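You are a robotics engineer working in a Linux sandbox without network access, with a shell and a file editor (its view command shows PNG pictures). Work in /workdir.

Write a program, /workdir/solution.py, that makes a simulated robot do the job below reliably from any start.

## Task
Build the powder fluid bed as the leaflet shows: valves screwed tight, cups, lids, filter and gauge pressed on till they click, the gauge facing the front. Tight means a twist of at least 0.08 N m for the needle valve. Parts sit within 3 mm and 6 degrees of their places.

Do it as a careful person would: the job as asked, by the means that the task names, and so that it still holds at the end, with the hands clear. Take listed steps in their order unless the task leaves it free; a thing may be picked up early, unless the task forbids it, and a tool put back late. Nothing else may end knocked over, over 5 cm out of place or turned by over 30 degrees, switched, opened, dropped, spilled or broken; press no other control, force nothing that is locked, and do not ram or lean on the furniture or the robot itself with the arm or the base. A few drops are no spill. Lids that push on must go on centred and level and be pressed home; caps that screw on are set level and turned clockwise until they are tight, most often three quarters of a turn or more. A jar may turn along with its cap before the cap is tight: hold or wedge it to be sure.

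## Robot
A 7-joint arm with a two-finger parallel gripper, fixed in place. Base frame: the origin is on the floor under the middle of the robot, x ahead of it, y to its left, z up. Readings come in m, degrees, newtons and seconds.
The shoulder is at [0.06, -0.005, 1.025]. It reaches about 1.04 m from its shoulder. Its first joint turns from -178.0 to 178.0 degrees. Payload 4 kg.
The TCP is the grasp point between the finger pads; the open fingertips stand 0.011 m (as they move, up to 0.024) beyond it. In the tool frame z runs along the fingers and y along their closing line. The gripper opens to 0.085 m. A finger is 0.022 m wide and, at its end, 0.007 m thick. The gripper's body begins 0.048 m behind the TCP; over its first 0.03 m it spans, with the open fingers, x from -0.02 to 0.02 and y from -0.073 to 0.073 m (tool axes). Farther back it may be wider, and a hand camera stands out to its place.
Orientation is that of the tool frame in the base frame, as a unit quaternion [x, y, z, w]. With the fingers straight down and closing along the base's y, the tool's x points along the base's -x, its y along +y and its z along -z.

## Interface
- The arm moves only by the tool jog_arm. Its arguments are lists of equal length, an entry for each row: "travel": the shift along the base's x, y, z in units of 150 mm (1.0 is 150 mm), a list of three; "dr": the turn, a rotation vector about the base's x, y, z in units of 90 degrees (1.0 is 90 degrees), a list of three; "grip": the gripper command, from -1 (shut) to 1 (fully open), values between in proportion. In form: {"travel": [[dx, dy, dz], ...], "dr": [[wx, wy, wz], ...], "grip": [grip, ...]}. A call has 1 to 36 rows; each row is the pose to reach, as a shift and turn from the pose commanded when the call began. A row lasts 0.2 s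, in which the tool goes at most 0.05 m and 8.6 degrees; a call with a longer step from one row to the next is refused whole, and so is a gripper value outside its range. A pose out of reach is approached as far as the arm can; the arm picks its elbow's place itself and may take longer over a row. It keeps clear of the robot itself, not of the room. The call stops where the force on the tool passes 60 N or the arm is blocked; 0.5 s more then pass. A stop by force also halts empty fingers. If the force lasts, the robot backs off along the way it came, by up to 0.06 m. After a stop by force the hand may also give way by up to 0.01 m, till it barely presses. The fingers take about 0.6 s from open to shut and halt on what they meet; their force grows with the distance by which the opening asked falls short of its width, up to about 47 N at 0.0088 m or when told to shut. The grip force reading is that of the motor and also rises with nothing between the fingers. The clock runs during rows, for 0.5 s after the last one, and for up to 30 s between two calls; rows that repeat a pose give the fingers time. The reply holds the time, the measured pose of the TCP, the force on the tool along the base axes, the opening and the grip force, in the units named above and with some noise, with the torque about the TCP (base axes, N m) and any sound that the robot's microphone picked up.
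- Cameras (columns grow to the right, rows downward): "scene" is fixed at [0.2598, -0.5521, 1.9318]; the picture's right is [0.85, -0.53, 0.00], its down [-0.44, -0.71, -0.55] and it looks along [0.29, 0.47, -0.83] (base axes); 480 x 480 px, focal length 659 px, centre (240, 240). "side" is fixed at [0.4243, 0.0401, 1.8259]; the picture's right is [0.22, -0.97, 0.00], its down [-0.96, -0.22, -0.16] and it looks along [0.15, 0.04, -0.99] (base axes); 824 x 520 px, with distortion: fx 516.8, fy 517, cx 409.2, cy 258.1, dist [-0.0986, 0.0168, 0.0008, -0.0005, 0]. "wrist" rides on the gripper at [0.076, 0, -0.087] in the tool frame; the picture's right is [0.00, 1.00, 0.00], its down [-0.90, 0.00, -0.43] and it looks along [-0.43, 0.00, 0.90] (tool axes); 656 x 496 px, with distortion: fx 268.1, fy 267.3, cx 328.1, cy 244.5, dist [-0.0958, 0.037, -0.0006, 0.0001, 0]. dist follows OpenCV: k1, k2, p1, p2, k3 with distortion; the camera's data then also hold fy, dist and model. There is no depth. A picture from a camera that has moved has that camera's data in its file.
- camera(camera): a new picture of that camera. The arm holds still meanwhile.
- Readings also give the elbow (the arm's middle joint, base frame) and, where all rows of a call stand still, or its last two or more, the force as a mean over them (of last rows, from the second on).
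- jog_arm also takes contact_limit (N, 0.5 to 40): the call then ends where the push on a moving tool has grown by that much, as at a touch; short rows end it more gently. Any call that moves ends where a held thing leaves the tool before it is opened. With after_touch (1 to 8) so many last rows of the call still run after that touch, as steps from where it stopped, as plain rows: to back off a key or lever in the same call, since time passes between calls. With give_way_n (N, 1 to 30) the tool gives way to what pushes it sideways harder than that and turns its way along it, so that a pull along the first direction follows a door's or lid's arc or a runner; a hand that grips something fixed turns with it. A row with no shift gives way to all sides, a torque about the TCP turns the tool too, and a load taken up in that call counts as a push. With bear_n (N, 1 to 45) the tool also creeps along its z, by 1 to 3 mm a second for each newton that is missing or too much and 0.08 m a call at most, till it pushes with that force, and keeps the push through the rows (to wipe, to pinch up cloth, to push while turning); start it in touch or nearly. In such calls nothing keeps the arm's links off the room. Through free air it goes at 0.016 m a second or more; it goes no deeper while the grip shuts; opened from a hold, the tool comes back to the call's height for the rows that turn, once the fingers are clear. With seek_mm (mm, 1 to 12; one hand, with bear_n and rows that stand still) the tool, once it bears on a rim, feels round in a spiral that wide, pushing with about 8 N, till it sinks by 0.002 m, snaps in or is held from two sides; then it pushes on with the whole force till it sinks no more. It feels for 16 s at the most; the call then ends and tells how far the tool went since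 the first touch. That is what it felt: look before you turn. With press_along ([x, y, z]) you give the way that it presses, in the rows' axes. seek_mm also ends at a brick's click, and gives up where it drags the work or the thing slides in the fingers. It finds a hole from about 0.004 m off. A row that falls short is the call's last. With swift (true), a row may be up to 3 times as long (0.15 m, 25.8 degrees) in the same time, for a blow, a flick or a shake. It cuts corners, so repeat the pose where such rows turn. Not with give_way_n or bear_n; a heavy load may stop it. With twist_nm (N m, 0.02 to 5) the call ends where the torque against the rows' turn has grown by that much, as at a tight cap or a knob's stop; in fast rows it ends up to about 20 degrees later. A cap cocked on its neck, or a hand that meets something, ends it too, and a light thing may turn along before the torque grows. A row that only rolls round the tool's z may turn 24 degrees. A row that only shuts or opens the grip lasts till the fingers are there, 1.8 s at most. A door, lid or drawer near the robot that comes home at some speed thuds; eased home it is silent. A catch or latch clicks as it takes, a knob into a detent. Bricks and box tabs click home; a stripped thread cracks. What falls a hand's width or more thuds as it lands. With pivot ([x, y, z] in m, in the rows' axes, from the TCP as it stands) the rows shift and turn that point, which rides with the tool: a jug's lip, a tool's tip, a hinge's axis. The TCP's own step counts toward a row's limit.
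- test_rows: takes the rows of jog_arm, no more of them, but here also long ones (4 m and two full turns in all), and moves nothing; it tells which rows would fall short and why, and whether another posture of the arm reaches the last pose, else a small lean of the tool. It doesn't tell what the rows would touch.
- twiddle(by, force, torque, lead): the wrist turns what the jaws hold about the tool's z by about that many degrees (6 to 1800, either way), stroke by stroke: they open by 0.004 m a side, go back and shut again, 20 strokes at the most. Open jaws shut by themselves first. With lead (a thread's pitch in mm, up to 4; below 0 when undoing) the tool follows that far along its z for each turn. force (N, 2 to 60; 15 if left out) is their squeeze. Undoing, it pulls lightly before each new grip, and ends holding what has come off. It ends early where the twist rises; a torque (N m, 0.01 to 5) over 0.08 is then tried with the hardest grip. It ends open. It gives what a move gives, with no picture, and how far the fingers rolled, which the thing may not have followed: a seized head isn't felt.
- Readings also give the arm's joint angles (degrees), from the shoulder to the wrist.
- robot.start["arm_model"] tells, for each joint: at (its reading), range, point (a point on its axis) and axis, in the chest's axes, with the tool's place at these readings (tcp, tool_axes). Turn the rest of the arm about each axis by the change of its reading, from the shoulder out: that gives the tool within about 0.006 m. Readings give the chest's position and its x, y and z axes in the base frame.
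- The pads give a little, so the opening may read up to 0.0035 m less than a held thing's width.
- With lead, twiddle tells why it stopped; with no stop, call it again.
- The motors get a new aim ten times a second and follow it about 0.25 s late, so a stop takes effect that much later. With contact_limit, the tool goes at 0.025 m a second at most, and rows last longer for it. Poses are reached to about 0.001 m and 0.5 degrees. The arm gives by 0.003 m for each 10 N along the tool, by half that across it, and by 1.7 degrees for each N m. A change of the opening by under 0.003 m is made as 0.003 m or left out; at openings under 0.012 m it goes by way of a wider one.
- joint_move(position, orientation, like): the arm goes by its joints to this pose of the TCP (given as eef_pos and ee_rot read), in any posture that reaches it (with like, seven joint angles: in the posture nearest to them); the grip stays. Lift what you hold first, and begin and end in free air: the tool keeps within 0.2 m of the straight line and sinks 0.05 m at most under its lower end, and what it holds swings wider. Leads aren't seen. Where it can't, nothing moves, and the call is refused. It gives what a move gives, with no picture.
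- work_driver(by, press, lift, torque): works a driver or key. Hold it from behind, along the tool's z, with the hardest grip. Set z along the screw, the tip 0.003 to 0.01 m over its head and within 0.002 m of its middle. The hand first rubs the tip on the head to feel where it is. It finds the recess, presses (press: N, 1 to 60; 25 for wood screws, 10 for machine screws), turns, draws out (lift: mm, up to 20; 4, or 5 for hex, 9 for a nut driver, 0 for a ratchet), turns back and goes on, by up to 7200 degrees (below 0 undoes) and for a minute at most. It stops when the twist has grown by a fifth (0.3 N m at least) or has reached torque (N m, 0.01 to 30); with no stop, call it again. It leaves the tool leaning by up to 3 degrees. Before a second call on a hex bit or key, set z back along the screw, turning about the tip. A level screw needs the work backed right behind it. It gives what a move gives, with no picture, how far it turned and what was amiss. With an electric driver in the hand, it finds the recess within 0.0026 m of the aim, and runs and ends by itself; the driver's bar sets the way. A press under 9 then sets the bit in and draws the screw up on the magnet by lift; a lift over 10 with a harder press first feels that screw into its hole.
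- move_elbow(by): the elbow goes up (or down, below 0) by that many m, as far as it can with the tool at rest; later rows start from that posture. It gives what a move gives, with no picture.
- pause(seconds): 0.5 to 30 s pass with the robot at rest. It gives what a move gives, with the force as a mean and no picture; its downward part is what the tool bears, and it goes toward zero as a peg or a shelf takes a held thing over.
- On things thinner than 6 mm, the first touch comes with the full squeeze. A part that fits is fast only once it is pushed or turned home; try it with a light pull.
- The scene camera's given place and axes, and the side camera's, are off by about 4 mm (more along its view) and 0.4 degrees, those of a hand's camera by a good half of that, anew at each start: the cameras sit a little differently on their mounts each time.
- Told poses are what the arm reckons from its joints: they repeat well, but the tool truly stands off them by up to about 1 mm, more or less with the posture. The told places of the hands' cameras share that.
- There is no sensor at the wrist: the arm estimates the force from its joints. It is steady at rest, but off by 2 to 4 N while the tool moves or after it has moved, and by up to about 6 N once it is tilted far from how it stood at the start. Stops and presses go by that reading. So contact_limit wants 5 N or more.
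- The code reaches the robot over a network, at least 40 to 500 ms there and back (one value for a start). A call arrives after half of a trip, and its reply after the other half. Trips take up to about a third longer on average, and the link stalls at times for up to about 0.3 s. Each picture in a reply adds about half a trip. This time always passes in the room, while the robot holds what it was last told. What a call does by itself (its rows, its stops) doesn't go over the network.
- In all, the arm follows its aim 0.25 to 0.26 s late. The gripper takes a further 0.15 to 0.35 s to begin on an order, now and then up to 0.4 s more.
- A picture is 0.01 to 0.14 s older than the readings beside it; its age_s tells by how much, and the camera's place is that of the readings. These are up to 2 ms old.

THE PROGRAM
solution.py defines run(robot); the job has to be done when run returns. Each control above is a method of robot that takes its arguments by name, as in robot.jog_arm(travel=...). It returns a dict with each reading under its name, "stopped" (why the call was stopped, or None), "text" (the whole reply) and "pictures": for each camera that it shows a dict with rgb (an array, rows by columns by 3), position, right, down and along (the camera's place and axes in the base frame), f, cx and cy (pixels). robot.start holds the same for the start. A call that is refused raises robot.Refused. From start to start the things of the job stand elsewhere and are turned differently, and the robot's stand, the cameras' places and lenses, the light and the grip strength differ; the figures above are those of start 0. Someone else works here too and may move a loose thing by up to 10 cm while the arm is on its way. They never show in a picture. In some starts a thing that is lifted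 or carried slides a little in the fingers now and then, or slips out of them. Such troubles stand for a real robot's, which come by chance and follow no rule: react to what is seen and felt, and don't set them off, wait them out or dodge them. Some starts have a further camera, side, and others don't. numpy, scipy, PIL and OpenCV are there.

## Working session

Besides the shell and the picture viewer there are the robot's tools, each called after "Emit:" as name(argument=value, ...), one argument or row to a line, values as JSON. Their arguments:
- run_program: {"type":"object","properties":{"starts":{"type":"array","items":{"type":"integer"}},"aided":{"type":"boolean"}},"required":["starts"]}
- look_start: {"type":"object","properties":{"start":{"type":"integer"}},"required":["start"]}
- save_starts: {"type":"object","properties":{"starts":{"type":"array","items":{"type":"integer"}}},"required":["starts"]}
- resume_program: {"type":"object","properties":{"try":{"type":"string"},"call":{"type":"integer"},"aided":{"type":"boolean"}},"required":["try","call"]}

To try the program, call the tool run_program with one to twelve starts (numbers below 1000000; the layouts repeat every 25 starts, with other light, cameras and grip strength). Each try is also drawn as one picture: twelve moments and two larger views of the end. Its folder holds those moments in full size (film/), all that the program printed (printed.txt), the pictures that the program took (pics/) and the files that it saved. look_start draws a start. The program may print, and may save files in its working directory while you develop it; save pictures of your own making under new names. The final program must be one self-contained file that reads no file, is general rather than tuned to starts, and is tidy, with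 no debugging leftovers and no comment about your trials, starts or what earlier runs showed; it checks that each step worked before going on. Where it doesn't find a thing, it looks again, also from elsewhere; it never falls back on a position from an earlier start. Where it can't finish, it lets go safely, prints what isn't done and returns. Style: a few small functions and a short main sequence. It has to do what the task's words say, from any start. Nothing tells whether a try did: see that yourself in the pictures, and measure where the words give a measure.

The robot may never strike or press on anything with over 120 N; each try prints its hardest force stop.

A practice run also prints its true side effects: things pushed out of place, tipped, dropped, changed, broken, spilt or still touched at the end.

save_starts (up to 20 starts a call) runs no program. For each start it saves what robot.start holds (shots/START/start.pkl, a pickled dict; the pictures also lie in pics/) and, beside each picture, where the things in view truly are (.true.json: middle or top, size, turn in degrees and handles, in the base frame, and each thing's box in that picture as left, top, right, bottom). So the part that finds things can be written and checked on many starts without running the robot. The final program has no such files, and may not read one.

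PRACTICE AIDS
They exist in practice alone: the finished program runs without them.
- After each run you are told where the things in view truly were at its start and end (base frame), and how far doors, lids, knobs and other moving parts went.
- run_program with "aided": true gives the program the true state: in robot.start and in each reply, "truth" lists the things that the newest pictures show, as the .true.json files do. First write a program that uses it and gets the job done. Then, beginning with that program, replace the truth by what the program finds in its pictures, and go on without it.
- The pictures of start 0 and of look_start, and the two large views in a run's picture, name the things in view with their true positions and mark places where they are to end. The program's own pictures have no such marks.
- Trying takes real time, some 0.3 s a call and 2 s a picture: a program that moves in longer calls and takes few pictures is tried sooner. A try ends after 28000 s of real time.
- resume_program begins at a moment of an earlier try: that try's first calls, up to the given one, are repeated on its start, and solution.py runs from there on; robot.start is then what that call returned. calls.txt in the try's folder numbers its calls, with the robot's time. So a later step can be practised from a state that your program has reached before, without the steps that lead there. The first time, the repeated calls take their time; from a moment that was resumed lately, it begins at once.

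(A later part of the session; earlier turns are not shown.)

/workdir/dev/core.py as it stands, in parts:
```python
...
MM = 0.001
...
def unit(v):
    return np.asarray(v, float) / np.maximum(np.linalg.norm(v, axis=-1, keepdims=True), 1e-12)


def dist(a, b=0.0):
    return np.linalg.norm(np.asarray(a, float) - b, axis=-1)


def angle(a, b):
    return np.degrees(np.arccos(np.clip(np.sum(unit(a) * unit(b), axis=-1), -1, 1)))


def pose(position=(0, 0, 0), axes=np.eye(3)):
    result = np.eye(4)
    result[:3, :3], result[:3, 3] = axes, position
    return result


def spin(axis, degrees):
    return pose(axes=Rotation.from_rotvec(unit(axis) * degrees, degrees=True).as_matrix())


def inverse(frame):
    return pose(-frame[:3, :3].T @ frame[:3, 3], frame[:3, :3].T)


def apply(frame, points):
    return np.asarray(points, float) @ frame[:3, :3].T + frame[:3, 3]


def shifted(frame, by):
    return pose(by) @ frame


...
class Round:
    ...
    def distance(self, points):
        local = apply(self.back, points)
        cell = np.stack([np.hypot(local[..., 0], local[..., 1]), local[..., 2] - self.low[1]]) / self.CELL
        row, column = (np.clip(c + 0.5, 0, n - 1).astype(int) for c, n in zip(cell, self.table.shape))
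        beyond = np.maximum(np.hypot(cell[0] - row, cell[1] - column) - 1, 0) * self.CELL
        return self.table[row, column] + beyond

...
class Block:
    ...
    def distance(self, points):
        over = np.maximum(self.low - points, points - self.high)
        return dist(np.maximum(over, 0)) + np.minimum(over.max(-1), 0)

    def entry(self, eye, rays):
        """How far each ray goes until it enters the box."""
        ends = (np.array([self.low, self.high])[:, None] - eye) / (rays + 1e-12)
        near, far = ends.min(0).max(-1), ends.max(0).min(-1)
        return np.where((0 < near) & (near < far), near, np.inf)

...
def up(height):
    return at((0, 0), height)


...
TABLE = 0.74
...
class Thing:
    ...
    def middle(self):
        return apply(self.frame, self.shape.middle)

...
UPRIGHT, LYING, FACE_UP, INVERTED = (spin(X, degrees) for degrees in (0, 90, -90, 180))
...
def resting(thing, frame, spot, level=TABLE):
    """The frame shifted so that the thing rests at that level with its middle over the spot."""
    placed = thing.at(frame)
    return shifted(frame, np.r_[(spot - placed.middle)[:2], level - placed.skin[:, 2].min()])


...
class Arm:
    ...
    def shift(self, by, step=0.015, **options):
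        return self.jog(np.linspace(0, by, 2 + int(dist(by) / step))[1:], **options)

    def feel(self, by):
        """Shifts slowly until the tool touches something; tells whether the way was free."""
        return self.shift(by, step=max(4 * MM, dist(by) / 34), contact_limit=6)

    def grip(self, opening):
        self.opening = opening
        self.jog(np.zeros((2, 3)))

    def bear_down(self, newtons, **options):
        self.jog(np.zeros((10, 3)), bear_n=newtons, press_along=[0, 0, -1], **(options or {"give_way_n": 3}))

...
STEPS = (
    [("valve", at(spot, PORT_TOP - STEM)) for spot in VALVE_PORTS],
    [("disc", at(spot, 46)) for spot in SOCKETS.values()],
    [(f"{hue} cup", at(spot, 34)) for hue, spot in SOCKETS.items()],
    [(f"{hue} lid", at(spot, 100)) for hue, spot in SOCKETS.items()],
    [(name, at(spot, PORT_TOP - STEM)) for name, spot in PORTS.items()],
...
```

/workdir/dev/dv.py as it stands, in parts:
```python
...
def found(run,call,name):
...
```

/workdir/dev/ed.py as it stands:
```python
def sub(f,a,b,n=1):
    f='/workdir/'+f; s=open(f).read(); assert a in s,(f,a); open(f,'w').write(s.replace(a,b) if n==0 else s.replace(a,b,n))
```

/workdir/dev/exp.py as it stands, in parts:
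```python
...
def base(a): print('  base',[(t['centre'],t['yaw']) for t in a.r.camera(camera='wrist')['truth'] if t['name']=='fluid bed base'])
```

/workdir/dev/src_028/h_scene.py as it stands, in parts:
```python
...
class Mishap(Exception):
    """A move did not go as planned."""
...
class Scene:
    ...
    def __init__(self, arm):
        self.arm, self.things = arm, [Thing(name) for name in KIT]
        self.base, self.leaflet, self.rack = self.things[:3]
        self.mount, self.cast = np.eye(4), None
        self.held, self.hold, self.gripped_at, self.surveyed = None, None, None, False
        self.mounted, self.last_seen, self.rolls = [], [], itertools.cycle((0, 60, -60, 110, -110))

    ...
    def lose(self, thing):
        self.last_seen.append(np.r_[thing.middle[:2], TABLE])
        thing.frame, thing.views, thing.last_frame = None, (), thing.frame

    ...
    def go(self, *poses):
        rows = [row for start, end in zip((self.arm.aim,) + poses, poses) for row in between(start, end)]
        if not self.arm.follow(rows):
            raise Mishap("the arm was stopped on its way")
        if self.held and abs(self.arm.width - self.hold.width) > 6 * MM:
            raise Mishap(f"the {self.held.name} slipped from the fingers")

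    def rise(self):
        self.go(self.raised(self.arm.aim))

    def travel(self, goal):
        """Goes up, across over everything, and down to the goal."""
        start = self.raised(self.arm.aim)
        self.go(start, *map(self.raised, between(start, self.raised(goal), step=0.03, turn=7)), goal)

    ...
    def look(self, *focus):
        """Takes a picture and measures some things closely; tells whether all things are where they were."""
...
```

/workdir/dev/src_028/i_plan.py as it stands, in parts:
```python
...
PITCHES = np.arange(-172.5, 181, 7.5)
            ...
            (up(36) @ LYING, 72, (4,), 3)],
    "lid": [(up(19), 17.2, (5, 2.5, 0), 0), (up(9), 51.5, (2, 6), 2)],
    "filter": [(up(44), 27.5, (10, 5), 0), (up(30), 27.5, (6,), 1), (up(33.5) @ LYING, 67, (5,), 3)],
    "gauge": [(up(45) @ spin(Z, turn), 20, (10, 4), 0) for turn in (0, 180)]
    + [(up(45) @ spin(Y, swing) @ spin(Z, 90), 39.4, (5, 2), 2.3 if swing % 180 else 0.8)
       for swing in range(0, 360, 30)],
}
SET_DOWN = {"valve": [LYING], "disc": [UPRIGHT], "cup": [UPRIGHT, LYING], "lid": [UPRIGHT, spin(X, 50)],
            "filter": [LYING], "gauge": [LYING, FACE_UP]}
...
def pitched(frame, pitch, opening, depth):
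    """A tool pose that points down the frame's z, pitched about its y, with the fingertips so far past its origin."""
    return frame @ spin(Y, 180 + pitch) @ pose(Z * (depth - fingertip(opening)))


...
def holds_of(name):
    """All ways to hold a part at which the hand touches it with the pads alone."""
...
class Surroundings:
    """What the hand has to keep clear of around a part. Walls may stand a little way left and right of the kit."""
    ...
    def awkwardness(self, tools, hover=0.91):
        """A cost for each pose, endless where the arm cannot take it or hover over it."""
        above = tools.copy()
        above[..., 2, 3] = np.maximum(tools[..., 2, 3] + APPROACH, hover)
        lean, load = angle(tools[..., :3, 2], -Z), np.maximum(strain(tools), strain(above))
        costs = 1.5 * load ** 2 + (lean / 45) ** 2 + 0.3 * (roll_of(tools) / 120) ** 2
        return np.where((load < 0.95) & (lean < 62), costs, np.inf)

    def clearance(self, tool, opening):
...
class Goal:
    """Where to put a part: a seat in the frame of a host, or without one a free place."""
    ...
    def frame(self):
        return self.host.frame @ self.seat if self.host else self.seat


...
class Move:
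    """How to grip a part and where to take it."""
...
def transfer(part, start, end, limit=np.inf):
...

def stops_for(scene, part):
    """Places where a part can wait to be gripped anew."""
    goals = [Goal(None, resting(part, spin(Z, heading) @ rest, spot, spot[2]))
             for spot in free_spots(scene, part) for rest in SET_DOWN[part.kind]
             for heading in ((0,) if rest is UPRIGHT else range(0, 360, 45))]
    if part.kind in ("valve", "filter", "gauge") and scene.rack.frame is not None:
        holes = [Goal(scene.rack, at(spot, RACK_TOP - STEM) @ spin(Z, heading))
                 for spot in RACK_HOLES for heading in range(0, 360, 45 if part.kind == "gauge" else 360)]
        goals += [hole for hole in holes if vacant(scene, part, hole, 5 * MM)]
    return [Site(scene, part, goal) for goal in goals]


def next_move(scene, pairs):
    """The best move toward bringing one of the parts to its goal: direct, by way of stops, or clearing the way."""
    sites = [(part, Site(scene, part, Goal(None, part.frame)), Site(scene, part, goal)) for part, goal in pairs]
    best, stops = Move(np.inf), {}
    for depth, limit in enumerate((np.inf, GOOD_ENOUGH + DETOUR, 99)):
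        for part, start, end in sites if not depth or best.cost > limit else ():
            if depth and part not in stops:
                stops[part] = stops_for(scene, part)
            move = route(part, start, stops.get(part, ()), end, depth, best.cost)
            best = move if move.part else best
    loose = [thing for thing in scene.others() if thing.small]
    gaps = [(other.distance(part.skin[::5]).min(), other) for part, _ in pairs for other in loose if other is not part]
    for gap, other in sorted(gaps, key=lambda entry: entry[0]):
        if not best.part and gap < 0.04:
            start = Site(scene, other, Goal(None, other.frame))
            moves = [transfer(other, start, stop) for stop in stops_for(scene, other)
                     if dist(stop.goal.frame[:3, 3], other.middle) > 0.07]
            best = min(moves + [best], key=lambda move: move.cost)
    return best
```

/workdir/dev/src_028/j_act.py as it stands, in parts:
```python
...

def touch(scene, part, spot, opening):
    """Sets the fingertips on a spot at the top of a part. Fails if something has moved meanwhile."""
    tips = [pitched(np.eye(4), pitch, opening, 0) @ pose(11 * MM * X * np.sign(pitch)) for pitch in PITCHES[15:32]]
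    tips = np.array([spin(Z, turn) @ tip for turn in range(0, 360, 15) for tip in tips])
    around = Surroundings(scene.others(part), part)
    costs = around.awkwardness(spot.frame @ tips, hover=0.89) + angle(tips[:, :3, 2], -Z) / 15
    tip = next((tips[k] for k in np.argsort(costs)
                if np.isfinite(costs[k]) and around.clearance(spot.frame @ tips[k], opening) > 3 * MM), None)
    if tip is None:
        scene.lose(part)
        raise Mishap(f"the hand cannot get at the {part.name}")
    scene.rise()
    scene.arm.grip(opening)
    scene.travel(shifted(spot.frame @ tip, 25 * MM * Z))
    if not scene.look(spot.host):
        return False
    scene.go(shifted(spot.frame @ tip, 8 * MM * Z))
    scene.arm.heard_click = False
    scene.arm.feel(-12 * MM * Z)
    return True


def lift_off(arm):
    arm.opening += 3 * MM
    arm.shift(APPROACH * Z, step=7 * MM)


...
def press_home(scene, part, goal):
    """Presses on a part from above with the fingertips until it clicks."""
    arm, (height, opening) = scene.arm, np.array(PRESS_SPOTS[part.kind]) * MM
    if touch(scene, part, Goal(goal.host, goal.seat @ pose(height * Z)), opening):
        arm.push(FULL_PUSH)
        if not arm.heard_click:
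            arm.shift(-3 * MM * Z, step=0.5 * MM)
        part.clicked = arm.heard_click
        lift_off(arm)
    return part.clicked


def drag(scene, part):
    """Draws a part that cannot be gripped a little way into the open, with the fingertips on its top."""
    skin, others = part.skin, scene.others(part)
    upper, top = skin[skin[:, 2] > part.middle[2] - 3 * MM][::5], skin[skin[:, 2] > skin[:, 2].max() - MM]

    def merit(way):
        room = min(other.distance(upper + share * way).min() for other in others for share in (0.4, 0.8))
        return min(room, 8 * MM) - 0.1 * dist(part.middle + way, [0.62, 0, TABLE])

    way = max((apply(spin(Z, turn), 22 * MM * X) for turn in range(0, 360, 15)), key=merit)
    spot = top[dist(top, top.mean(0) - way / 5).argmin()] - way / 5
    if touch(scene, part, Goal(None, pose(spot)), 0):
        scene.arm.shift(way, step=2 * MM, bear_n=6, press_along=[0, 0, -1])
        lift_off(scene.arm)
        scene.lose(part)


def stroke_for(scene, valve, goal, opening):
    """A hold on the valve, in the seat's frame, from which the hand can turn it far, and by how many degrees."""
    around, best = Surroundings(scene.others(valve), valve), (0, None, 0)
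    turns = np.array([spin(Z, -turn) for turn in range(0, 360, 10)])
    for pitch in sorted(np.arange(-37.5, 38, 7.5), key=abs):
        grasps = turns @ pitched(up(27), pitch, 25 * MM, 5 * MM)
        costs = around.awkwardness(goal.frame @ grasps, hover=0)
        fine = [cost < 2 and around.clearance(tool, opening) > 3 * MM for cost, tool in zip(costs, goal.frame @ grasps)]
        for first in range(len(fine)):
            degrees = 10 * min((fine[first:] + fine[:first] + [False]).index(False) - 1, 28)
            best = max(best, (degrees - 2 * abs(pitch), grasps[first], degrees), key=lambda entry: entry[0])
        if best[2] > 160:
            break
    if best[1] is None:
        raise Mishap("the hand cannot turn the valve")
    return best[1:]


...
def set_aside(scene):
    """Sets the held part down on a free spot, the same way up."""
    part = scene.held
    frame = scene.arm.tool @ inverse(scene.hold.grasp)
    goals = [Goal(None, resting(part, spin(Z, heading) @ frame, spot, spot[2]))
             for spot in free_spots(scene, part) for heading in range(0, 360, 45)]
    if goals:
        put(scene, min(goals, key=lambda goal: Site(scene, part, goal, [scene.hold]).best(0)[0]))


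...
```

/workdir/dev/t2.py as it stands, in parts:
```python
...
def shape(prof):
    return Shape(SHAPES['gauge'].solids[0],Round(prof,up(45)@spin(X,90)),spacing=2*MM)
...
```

```bash
cd /workdir; cat > dev/e.py <<'E'
from ed import sub
sub('src/i_plan.py','''    "lid": [(up(19), 17.2, (5, 2.5, 0), 0), (up(9), 51.5, (2, 6), 2)],
''','''    "lid": [(up(19), 17.2, (5, 2.5, 0), 0), (up(9), 51.5, (2, 6), 2), (up(3), 39, (1.7,), 3),
            (up(13.1) @ LYING, 26.2, (3,), 3)],
''')
sub('src/i_plan.py','''       for swing in range(0, 360, 30)],
}''','''       for swing in range(0, 360, 30)] + [(up(12.5) @ spin(Z, turn), 12.5, (4,), 2.9) for turn in range(0, 360, 90)],
}''')
sub('src/i_plan.py','''def stops_for(scene, part):
    """Places where a part can wait to be gripped anew."""
    goals = [Goal(None, resting(part, spin(Z, heading) @ rest, spot, spot[2]))
             for spot in free_spots(scene, part) for rest in SET_DOWN[part.kind]
             for heading in ((0,) if rest is UPRIGHT else range(0, 360, 45))]
''','''def free_places(scene, part, rests):
    return [Goal(None, resting(part, spin(Z, heading) @ rest, spot, spot[2]))
            for spot in free_spots(scene, part) for rest in rests
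            for heading in ((0,) if rest is UPRIGHT else range(0, 360, 45))]


def stops_for(scene, part):
    """Places where a part can wait to be gripped anew."""
    goals = free_places(scene, part, SET_DOWN[part.kind])
''')
sub('src/i_plan.py','''def next_move(scene, pairs):
    """The best move toward bringing one of the parts to its goal: direct, by way of stops, or clearing the way."""
''','''def move_away(scene, part):
    """The best move that takes a part into the open, if need be just as it lies."""
    start, best = Site(scene, part, Goal(None, part.frame)), Move(np.inf)
    if any(np.isfinite(start.best(index)[0]) for index in range(len(start.holds))):
        for stops in (stops_for(scene, part), (Site(scene, part, at) for at in free_places(scene, part, [part.frame]))):
            moves = [transfer(part, start, stop) for stop in stops if dist(stop.goal.frame[:3, 3], part.middle) > 0.07]
            best = min(moves + [best], key=lambda move: move.cost)
            if best.part:
                break
    return best


def next_move(scene, pairs):
    """The best move toward bringing one of the parts to its goal: direct, by way of stops, or clearing the way."""
''')
sub('src/i_plan.py','''    gaps = [(other.distance(part.skin[::5]).min(), other) for part, _ in pairs for other in loose if other is not part]
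    for gap, other in sorted(gaps, key=lambda entry: entry[0]):
        if not best.part and gap < 0.04:
            start = Site(scene, other, Goal(None, other.frame))
            moves = [transfer(other, start, stop) for stop in stops_for(scene, other)
                     if dist(stop.goal.frame[:3, 3], other.middle) > 0.07]
            best = min(moves + [best], key=lambda move: move.cost)
    return best
''','''    gaps = [(other.distance(part.skin[::5]).min(), other) for part, _ in pairs for other in loose]
    for gap, other in sorted(gaps, key=lambda entry: entry[0]):
        if not best.part and gap < 0.04:
            best = move_away(scene, other)
    return best


def ways_out(scene, part):
    """Straight shifts that take a part into the open and keep it on its support, the most promising first."""
    skin, others, ways = part.skin, scene.others(part), []
    foot = np.r_[part.middle[:2], skin[:, 2].min()]
    body = skin[skin[:, 2] > foot[2] + 4 * MM][::7]
    clouds = [(other.skin[other.skin[:, 2] > foot[2] + 6 * MM, :2], other.shape.spacing ** 2) for other in others]

    def gap(points):
        return min(points[:, 2].min() - TABLE, *(other.distance(points).min() for other in others))

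    def crowding(way):
        crowd = sum(area * np.exp(-dist(cloud, (foot + way)[:2]) / 0.03).sum() for cloud, area in clouds)
        return crowd + 0.01 * max(dist(foot + way, [0.6, 0, TABLE]) - 0.15, 0)

    tightest, loosest = min(gap(body), 0) - MM, gap(foot[None]) + 3 * MM
    for turn in range(0, 360, 10):
        steps = np.outer(np.arange(4, 61, 4) * MM, apply(spin(Z, turn), X))
        free = list(itertools.takewhile(lambda way: gap(body + way) > tightest and gap((foot + way)[None]) < loosest,
                                        steps))
        ways += free[1::2]
    return sorted(ways, key=lambda way: crowding(way) * scene.chance.uniform(1, 1.2))


def fingertip_pose(scene, part, spots, opening):
    """A tool pose, in the frame of a spot, with the fingertips on it and the hand clear at each of the spots."""
    tips = [pitched(np.eye(4), pitch, opening, 0) @ pose(11 * MM * X * np.sign(pitch)) for pitch in PITCHES[15:32]]
    tips = np.array([spin(Z, turn) @ tip for turn in range(0, 360, 15) for tip in tips])
    around = Surroundings(scene.others(part), part)
    costs = around.awkwardness(spots[0] @ tips, hover=0.89) + angle(tips[:, :3, 2], -Z) / 15
    return next((tips[k] for k in np.argsort(costs)[:np.isfinite(costs).sum()]
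                 if all(around.clearance(spot @ tips[k], opening) > 2.5 * MM for spot in spots)), None)


def plan_drag(scene, part):
    """A spot on top of a part, the pose of the fingertips there, and the way to draw it."""
    skin = part.skin
    top = skin[skin[:, 2] > skin[:, 2].max() - MM]
    for way in ways_out(scene, part)[:60:3]:
        for aim in (top.mean(0), top.mean(0) + 15 * MM * unit(way)):
            spot = pose(top[dist(top, aim).argmin()] - 4 * MM * unit(way))
            tip = fingertip_pose(scene, part, [shifted(spot, share * way) for share in (0, 1, 0.5)], 0)
            if tip is not None:
                return spot, tip, way
    return None
''')
sub('src/h_scene.py','''        self.mount, self.cast = np.eye(4), None
''','''        self.mount, self.cast, self.chance = np.eye(4), None, np.random.default_rng(0)
''')
s=open('/workdir/src/j_act.py').read()
a=s.index('def touch(scene'); b=s.index('def lift_off')
s=s[:a]+'''def touch(scene, spot, tip, opening):
    """Sets the fingertips on a spot at the top of a part. Fails if something has moved meanwhile."""
    scene.rise()
    scene.arm.grip(opening)
    scene.travel(shifted(spot.frame @ tip, 25 * MM * Z))
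    if not scene.look(spot.host):
        return False
    scene.go(shifted(spot.frame @ tip, 8 * MM * Z))
    scene.arm.heard_click = False
    scene.arm.feel(-12 * MM * Z)
    return True


'''+s[b:]
a=s.index('def drag(scene'); b=s.index('def stroke_for')
s=s[:a]+'''def drag(scene, part):
    """Draws a part that cannot be gripped into the open, with the fingertips on its top."""
    plan = plan_drag(scene, part)
    if not plan:
        scene.lose(part)
        raise Mishap(f"the hand cannot get at the {part.name}")
    spot, tip, way = plan
    if touch(scene, Goal(None, spot), tip, 0):
        scene.arm.bear_down(7)
        scene.arm.shift(way, step=2 * MM, contact_limit=14)
        lift_off(scene.arm)
        scene.lose(part)


'''+s[b:]
open('/workdir/src/j_act.py','w').write(s)
sub('src/j_act.py','''    if touch(scene, part, Goal(goal.host, goal.seat @ pose(height * Z)), opening):
''','''    spot = Goal(goal.host, goal.seat @ pose(height * Z))
    tip = fingertip_pose(scene, part, [spot.frame], opening)
    if tip is None:
        raise Mishap(f"the hand cannot press on the {part.name}")
    if touch(scene, spot, tip, opening):
''')
sub('src/j_act.py','''    frame = scene.arm.tool @ inverse(scene.hold.grasp)
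    goals = [Goal(None, resting(part, spin(Z, heading) @ frame, spot, spot[2]))
             for spot in free_spots(scene, part) for heading in range(0, 360, 45)]
''','''    goals = free_places(scene, part, [scene.arm.tool @ inverse(scene.hold.grasp)])
''')
E
python3 dev/e.py; python3 build.py; awk 'length>120' src/*.py
cat >> dev/dv.py <<'E'
def unstick(sc,t,tries=5,log=False):
    "geometric rehearsal: drags until a move exists"
    seat=[s for st in STEPS for n,s in st if n==t.name][-1]; hist=[]
    for _ in range(tries):
        t0=time.time(); m=next_move(sc,[(t,Goal(sc.base,seat))])
        if m.part:
            hist.append(f'move{m.cost:.0f}/w{m.hold.width*1000:.0f}'+('' if m.part is t else '-other')+f'({time.time()-t0:.0f}s)'); return True,hist
        p=plan_drag(sc,t)
        if not p: hist.append(f'NODRAG({time.time()-t0:.0f}s)'); return False,hist
        t.frame=shifted(t.frame,p[2]); hist.append(f"drag{(sc.base.frame[:3,:3].T@p[2]/MM)[:2].round().astype(int).tolist()}({time.time()-t0:.0f}s)")
    return False,hist
E
cat > dev/t.py <<'E'
from dv import *
print({n:len(holds_of(n)) for n in ('gauge','green lid')},sorted(set((round(h.width*1000),round(angle(h.grasp[:3,2],-Z))) for n in('gauge','green lid') for h in holds_of(n) if round(h.width*1000) in(12,13,26) or n!='gauge' and round(h.width*1000)==39)))
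for run,name,calls in (('028_start302','green lid',(455,602,624,659,788)),('028_start301','gauge',(732,)),('028_start307','gauge',(818,860,882))):
    for c in calls:
        k,v,sc,t=found(run,c,name); print(run,c,(apply(inverse(sc.base.frame),t.middle)/MM).round(),*unstick(sc,t))
E
python3 dev/t.py
```

```text
{'gauge': 846, 'green lid': 108} [(12, 75), (12, 82), (12, 90), (12, 97), (12, 98), (12, 105), (12, 112), (12, 113), (12, 120), (12, 128), (12, 135), (12, 142), (12, 150), (12, 158), (12, 165), (12, 172), (12, 180), (26, 90), (39, 180)]
028_start302 455 [66. -9. 39.] True ['drag[11, -55](3s)', 'drag[-1, -8](3s)', 'move16/w26(1s)']
028_start302 602 [ 71. -18.  37.] True ['move16/w39(3s)']
028_start302 624 [ 70. -45.  37.] True ['move11/w52(3s)']
028_start302 659 [70. -4. 37.] True ['drag[11, -55](4s)', 'move10/w52(2s)']
028_start302 788 [ 72. -13.  37.] True ['move14/w39(4s)']
028_start301 732 [ -3. -33.  35.] True ['drag[-4, -40](3s)', 'move9/w39(0s)']
028_start307 818 [ 13. -14.  37.] True ['drag[-56, -6](2s)', 'drag[29, -13](2s)', 'drag[18, -36](2s)', 'move14/w20(1s)']
028_start307 860 [  5. -12.  44.] True ['drag[-21, -11](2s)', 'drag[14, -46](1s)', 'move3/w20(2s)']
028_start307 882 [ 29. -16.  38.] True ['drag[47, -11](2s)', 'move7/w20(2s)']
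```

```bash
cd /workdir; ls; wc -l src/*.py
```

```text
build.py
dev
pics
runs
shots
solution.py
src
start0
v
   60 src/a_head.py
  157 src/b_shapes.py
   91 src/c_models.py
  136 src/d_view.py
  160 src/e_match.py
  197 src/f_find.py
  127 src/g_arm.py
  240 src/h_scene.py
  293 src/i_plan.py
  268 src/j_act.py
   72 src/k_main.py
 1801 total
```

```bash
cd /workdir; cat src/k_main.py; cat src/j_act.py
```

```text
# ---------------------------------------------------------------- the job

STEPS = (
    [("valve", at(spot, PORT_TOP - STEM)) for spot in VALVE_PORTS],
    [("disc", at(spot, 46)) for spot in SOCKETS.values()],
    [(f"{hue} cup", at(spot, 34)) for hue, spot in SOCKETS.items()],
    [(f"{hue} lid", at(spot, 100)) for hue, spot in SOCKETS.items()],
    [(name, at(spot, PORT_TOP - STEM)) for name, spot in PORTS.items()],
)
PATIENCE = 20  # how many moves and mishaps may pass without another part being mounted


def open_steps(scene):
    """The steps of the leaflet that are not complete, each with its empty seats."""
    steps = [[(name, seat) for name, seat in step if all(seat is not filled for _, filled in scene.mounted)]
             for step in STEPS]
    return [step for step in steps if step]


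def fasten(scene, part, goal):
    """Finishes a part that sits in its seat; tells whether it is home."""
    if part.kind == "valve":
        return screw_tight(scene, part, goal)
    if part.kind == "disc":
        return inspect(scene, part, goal)
    return part.clicked or (push_home if part.kind == "cup" else press_home)(scene, part, goal)


def advance(scene, seats):
    """Does the next thing for one step of the leaflet."""
    if not scene.surveyed:
        scene.survey()
        scene.find()
    if scene.arm.tangled:
        scene.home()
    if scene.last_seen or any(thing.name in ["base"] + [name for name, _ in seats] for thing in scene.missing()):
        scene.find()
    pairs = [(part, Goal(scene.base, seat)) for name, seat in seats for part in scene.others() if part.name == name]
    if scene.base.frame is None or not pairs:
        raise Mishap("not found: " + ", ".join(thing.name for thing in scene.missing()))
    for part, goal in pairs:
        if sits_at(part, goal):
            if fasten(scene, part, goal):
                scene.attach(part, goal.seat)
            return
    pairs = [pair for pair in pairs if vacant(scene, *pair)] or pairs
    if len({name for name, _ in seats}) == 1:
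        pairs = [(part, goal) for part, goal in pairs if goal.seat is pairs[0][1].seat]
    move = next_move(scene, pairs)
    if not move.part:
        drag(scene, pairs[0][0])
    elif take(scene, move):
        put(scene, move.goal)


def run(robot):
    scene, record, patience = Scene(Arm(robot)), 0, PATIENCE
    while open_steps(scene) and patience > 0:
        count = len(scene.mounted)
        try:
            advance(scene, open_steps(scene)[0])
        except Exception as mishap:
            print(f"Trying again: {mishap}.")
            recover(scene)
            patience -= 1
        patience = PATIENCE if len(scene.mounted) > record else patience - (len(scene.mounted) <= count)
        record = max(record, len(scene.mounted))
    scene.home()
    left = [name for step in open_steps(scene) for name, _ in step]
    print("Not done: " + ", ".join(left) if left else "The fluid bed is built.")


# ---------------------------------------------------------------- handling parts

FULL_PUSH = 45
GRIP_PUSH = {"cup": FULL_PUSH, "lid": 22, "filter": 22, "gauge": 22}  # newtons to push with while holding a part
PRESS_SPOTS = {"lid": (11.6, 25), "filter": (55, 12), "gauge": (64.7, 0)}  # height and opening in mm
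VALVE_GAP, THREAD = 4 * MM, 1080  # a valve is screwed in by so many m and degrees


def sits_at(part, goal):
    """Whether a part is in its seat, though perhaps not yet screwed or pressed home."""
    if part.frame is None or goal.host.frame is None:
        return False
    off = inverse(goal.frame) @ part.frame
    height, facing = off[2, 3] - VALVE_GAP * (part.kind == "valve"), angle(off[:3, 0], X) * (part.kind == "gauge")
    errors = dist(off[:2, 3]) / (2.2 * MM), height / (3.5 * MM), angle(off[:3, 2], Z) / 7, facing / 4
    return max(errors) < (3 if part.clicked else 1)


def take(scene, move):
    """Goes to the part, looking on the way, and grips it. Fails if something has moved meanwhile."""
    arm, part, grasp = scene.arm, move.part, move.turn @ move.hold.grasp
    scene.rise()
    arm.grip(move.opening)
    scene.travel(scene.raised(backed(part.frame @ grasp)))
    if not scene.look(part):
        return False
    scene.go(backed(part.frame @ grasp))
    if not scene.look(part):
        return False
    tool = part.frame @ grasp
    scene.go(backed(tool))
    arm.feel((tool - arm.aim)[:3, 3])
    if dist(arm.tool[:3, 3], tool[:3, 3]) > 4 * MM:
        scene.lose(part)
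        raise Mishap(f"the fingers met something on the way to the {part.name}")
    arm.grip(0)
    if abs(arm.width - move.hold.width + 1.5 * MM) > 4 * MM:
        arm.grip(move.opening)
        scene.lose(part)
        raise Mishap(f"the fingers did not get the {part.name}")
    measured = shifted(tool, (arm.tool[:3, 3] - tool[:3, 3]) @ tool[:3, 2] * tool[:3, 2])
    scene.held, scene.gripped_at, part.views, arm.heard_click = part, arm.tool, (), False
    scene.hold = Hold(inverse(part.frame @ move.turn) @ measured, arm.width)
    return True


def hover(scene, goal):
    """Carries the held part to just over its goal; gives the tool's pose at the goal and the opening to let go."""
    part, gap = scene.held, (ENTRY[scene.held.kind] * bool(goal.host) + 5) * MM * Z
    for _ in range(4):
        if goal.host and goal.host.frame is None:
            scene.find()
        if goal.host and goal.host.frame is None:
            break
        cost, turn, opening = Site(scene, part, goal, [scene.hold]).best(0)
        if np.isinf(cost):
            break

        def aim():
            return goal.frame @ turn @ scene.hold.grasp

        scene.travel(scene.raised(shifted(aim(), gap)))
        if scene.look(goal.host):
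            scene.go(shifted(aim(), gap + 25 * MM * Z))
            scene.arm.feel(-22 * MM * Z)
            if scene.look(goal.host):
                scene.go(shifted(aim(), gap))
                return aim(), opening
    raise Mishap(f"there is no way to set the {part.name} down there")


def lower(scene, goal, tool):
    """Lowers the held part until it touches, feels for the way in where it lands on the rim of its seat, and pushes
    where it has to click. Tells whether it went in."""
    arm, kind = scene.arm, scene.held.kind
    arm.feel((tool - arm.aim)[:3, 3] - 2.5 * MM * Z)
    if not goal.host or kind == "disc":
        return True
    stuck = tool[2, 3] + 4 * MM + VALVE_GAP * (kind == "valve")
    if arm.tool[2, 3] > stuck and not arm.heard_click:
        arm.bear_down(8)
    if arm.tool[2, 3] > stuck and not arm.heard_click:
        arm.bear_down(12, seek_mm=4)
    if arm.tool[2, 3] < stuck and goal.host is scene.base and kind in GRIP_PUSH:
        arm.push(GRIP_PUSH[kind] if angle(tool[:3, 2], -Z) < 25 else 10)
    return arm.heard_click or stuck - 9 * MM < arm.tool[2, 3] < stuck and dist((arm.tool - tool)[:2, 3]) < 6 * MM


def let_go(scene, opening):
    arm, part = scene.arm, scene.held
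    part.frame = arm.tool @ inverse(scene.hold.grasp)
    arm.grip(opening)
    scene.held = None
    arm.shift(-APPROACH * arm.tool[:3, 2], step=7 * MM)


def inspect(scene, part, goal):
    """Looks from above whether a part sits in its seat."""
    scene.travel(scene.raised(vantage(apply(goal.frame, part.shape.middle), 0.06, 0)))
    scene.look(scene.base, part)
    return sits_at(part, goal)


def leave(scene, goal, opening):
    """Lets go of the held part at its goal and looks how it sits, in case of doubt also from above."""
    part, on_base = scene.held, goal.host is scene.base
    part.clicked = scene.arm.heard_click
    let_go(scene, opening)
    if goal.host:
        gap = VALVE_GAP if part.kind == "valve" else MM * (not part.clicked)
        part.frame = shifted(goal.frame, gap * Z * on_base)
    scene.look(part)
    if on_base and scene.base.frame is not None and not sits_at(part, goal):
        inspect(scene, part, goal)


def put(scene, goal):
    """Lifts the held part and sets it down at its goal."""
    for _ in range(3):
        scene.arm.shift(20 * MM * Z, step=5 * MM)
        tool, opening = hover(scene, goal)
        if lower(scene, goal, tool):
            return leave(scene, goal, opening)
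    raise Mishap(f"the {scene.held.name} does not go in")


def touch(scene, spot, tip, opening):
    """Sets the fingertips on a spot at the top of a part. Fails if something has moved meanwhile."""
    scene.rise()
    scene.arm.grip(opening)
    scene.travel(shifted(spot.frame @ tip, 25 * MM * Z))
    if not scene.look(spot.host):
        return False
    scene.go(shifted(spot.frame @ tip, 8 * MM * Z))
    scene.arm.heard_click = False
    scene.arm.feel(-12 * MM * Z)
    return True


def lift_off(arm):
    arm.opening += 3 * MM
    arm.shift(APPROACH * Z, step=7 * MM)


def push_home(scene, cup, goal):
    """Grips a seated cup from above and pushes it down until it clicks."""
    holds = [hold for hold in holds_of(cup.name) if angle(hold.grasp[:3, 2], -Z) < 40]
    site = Site(scene, cup, Goal(None, cup.frame), holds)
    move = transfer(cup, site, site)
    if not move.part:
        raise Mishap(f"the hand cannot get at the {cup.name}")
    if take(scene, move):
        scene.arm.push(FULL_PUSH)
        leave(scene, goal, move.opening)
    return cup.clicked and sits_at(cup, goal)


def press_home(scene, part, goal):
    """Presses on a part from above with the fingertips until it clicks."""
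    arm, (height, opening) = scene.arm, np.array(PRESS_SPOTS[part.kind]) * MM
    spot = Goal(goal.host, goal.seat @ pose(height * Z))
    tip = fingertip_pose(scene, part, [spot.frame], opening)
    if tip is None:
        raise Mishap(f"the hand cannot press on the {part.name}")
    if touch(scene, spot, tip, opening):
        arm.push(FULL_PUSH)
        if not arm.heard_click:
            arm.shift(-3 * MM * Z, step=0.5 * MM)
        part.clicked = arm.heard_click
        lift_off(arm)
    return part.clicked


def drag(scene, part):
    """Draws a part that cannot be gripped into the open, with the fingertips on its top."""
    plan = plan_drag(scene, part)
    if not plan:
        scene.lose(part)
        raise Mishap(f"the hand cannot get at the {part.name}")
    spot, tip, way = plan
    if touch(scene, Goal(None, spot), tip, 0):
        scene.arm.bear_down(7)
        scene.arm.shift(way, step=2 * MM, contact_limit=14)
        lift_off(scene.arm)
        scene.lose(part)


def stroke_for(scene, valve, goal, opening):
    """A hold on the valve, in the seat's frame, from which the hand can turn it far, and by how many degrees."""
    around, best = Surroundings(scene.others(valve), valve), (0, None, 0)
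    turns = np.array([spin(Z, -turn) for turn in range(0, 360, 10)])
    for pitch in sorted(np.arange(-37.5, 38, 7.5), key=abs):
        grasps = turns @ pitched(up(27), pitch, 25 * MM, 5 * MM)
        costs = around.awkwardness(goal.frame @ grasps, hover=0)
        fine = [cost < 2 and around.clearance(tool, opening) > 3 * MM for cost, tool in zip(costs, goal.frame @ grasps)]
        for first in range(len(fine)):
            degrees = 10 * min((fine[first:] + fine[:first] + [False]).index(False) - 1, 28)
            best = max(best, (degrees - 2 * abs(pitch), grasps[first], degrees), key=lambda entry: entry[0])
        if best[2] > 160:
            break
    if best[1] is None:
        raise Mishap("the hand cannot turn the valve")
    return best[1:]


def screw_tight(scene, valve, goal):
    """Turns a valve clockwise, stroke by stroke, through all of its thread and until it resists stroke after stroke."""
    arm, opening, sink = scene.arm, 37 * MM, VALVE_GAP / THREAD
    grasp, sweep = stroke_for(scene, valve, goal, opening)
    total, swept, refusals = 0, 0, 0

    def aim(degrees, lift=0):
        return goal.frame @ pose(Z * (lift + max(VALVE_GAP - sink * total, 0))) @ spin(Z, -degrees) @ grasp

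    scene.rise()
    arm.grip(opening)
    scene.travel(aim(0, APPROACH))
    if not scene.look(scene.base):
        return False
    scene.go(aim(0, APPROACH))
    if not arm.feel(-APPROACH * Z):
        raise Mishap("the fingers met something on the way to the valve")
    while refusals < (3 if total > THREAD + 45 else 10) and total < THREAD + 360:
        back = np.arange(swept, 0, -7) if sweep - swept < 40 else ()
        swept = 0 if len(back) else swept
        scene.go(*map(aim, back), aim(swept))
        arm.grip(0)
        if arm.width < 20 * MM:
            raise Mishap("the fingers did not get the valve")
        loose = THREAD - 45 - total
        before, (step, most, twist) = arm.tool, (8, loose, 0.45) if loose > 20 else (4, 144, 0.2)
        degrees = np.arange(step, min(sweep - swept, most) + 1, step)
        free = arm.jog(np.outer(degrees, -sink * Z), np.outer(degrees, -Z), twist_nm=twist,
                       pivot=((goal.frame - arm.tool)[:3, 3] * [1, 1, 0]).tolist())
        arm.grip(opening)
        turned_by = (20 - rotation_between(before, arm.tool)[2]) % 360 - 20
        total, swept = total + turned_by, swept + turned_by
        refusals = 0 if free else 1 + refusals * (turned_by < 35)
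    arm.shift(APPROACH * Z, step=7 * MM)
    valve.frame, valve.views = goal.frame, ()
    return True


def set_aside(scene):
    """Sets the held part down on a free spot, the same way up."""
    part = scene.held
    goals = free_places(scene, part, [scene.arm.tool @ inverse(scene.hold.grasp)])
    if goals:
        put(scene, min(goals, key=lambda goal: Site(scene, part, goal, [scene.hold]).best(0)[0]))


def recover(scene):
    """After a mishap: sets down what is still held, and takes the hand up and clear."""
    arm = scene.arm
    arm.shift(20 * MM * (Z if scene.held else -arm.tool[:3, 2]), step=5 * MM)
    if scene.held and arm.width > 3 * MM:
        scene.hold = replace(scene.hold, width=arm.width)
        with suppress(Exception):
            set_aside(scene)
    if scene.held and arm.width > 3 * MM:
        arm.feel((TABLE - arm.tool[2, 3]) * Z)
    if part := scene.held:
        let_go(scene, min(scene.hold.width + 12 * MM, FULL_OPENING))
        scene.lose(part)
    scene.doubt_discs()
    scene.home()
```

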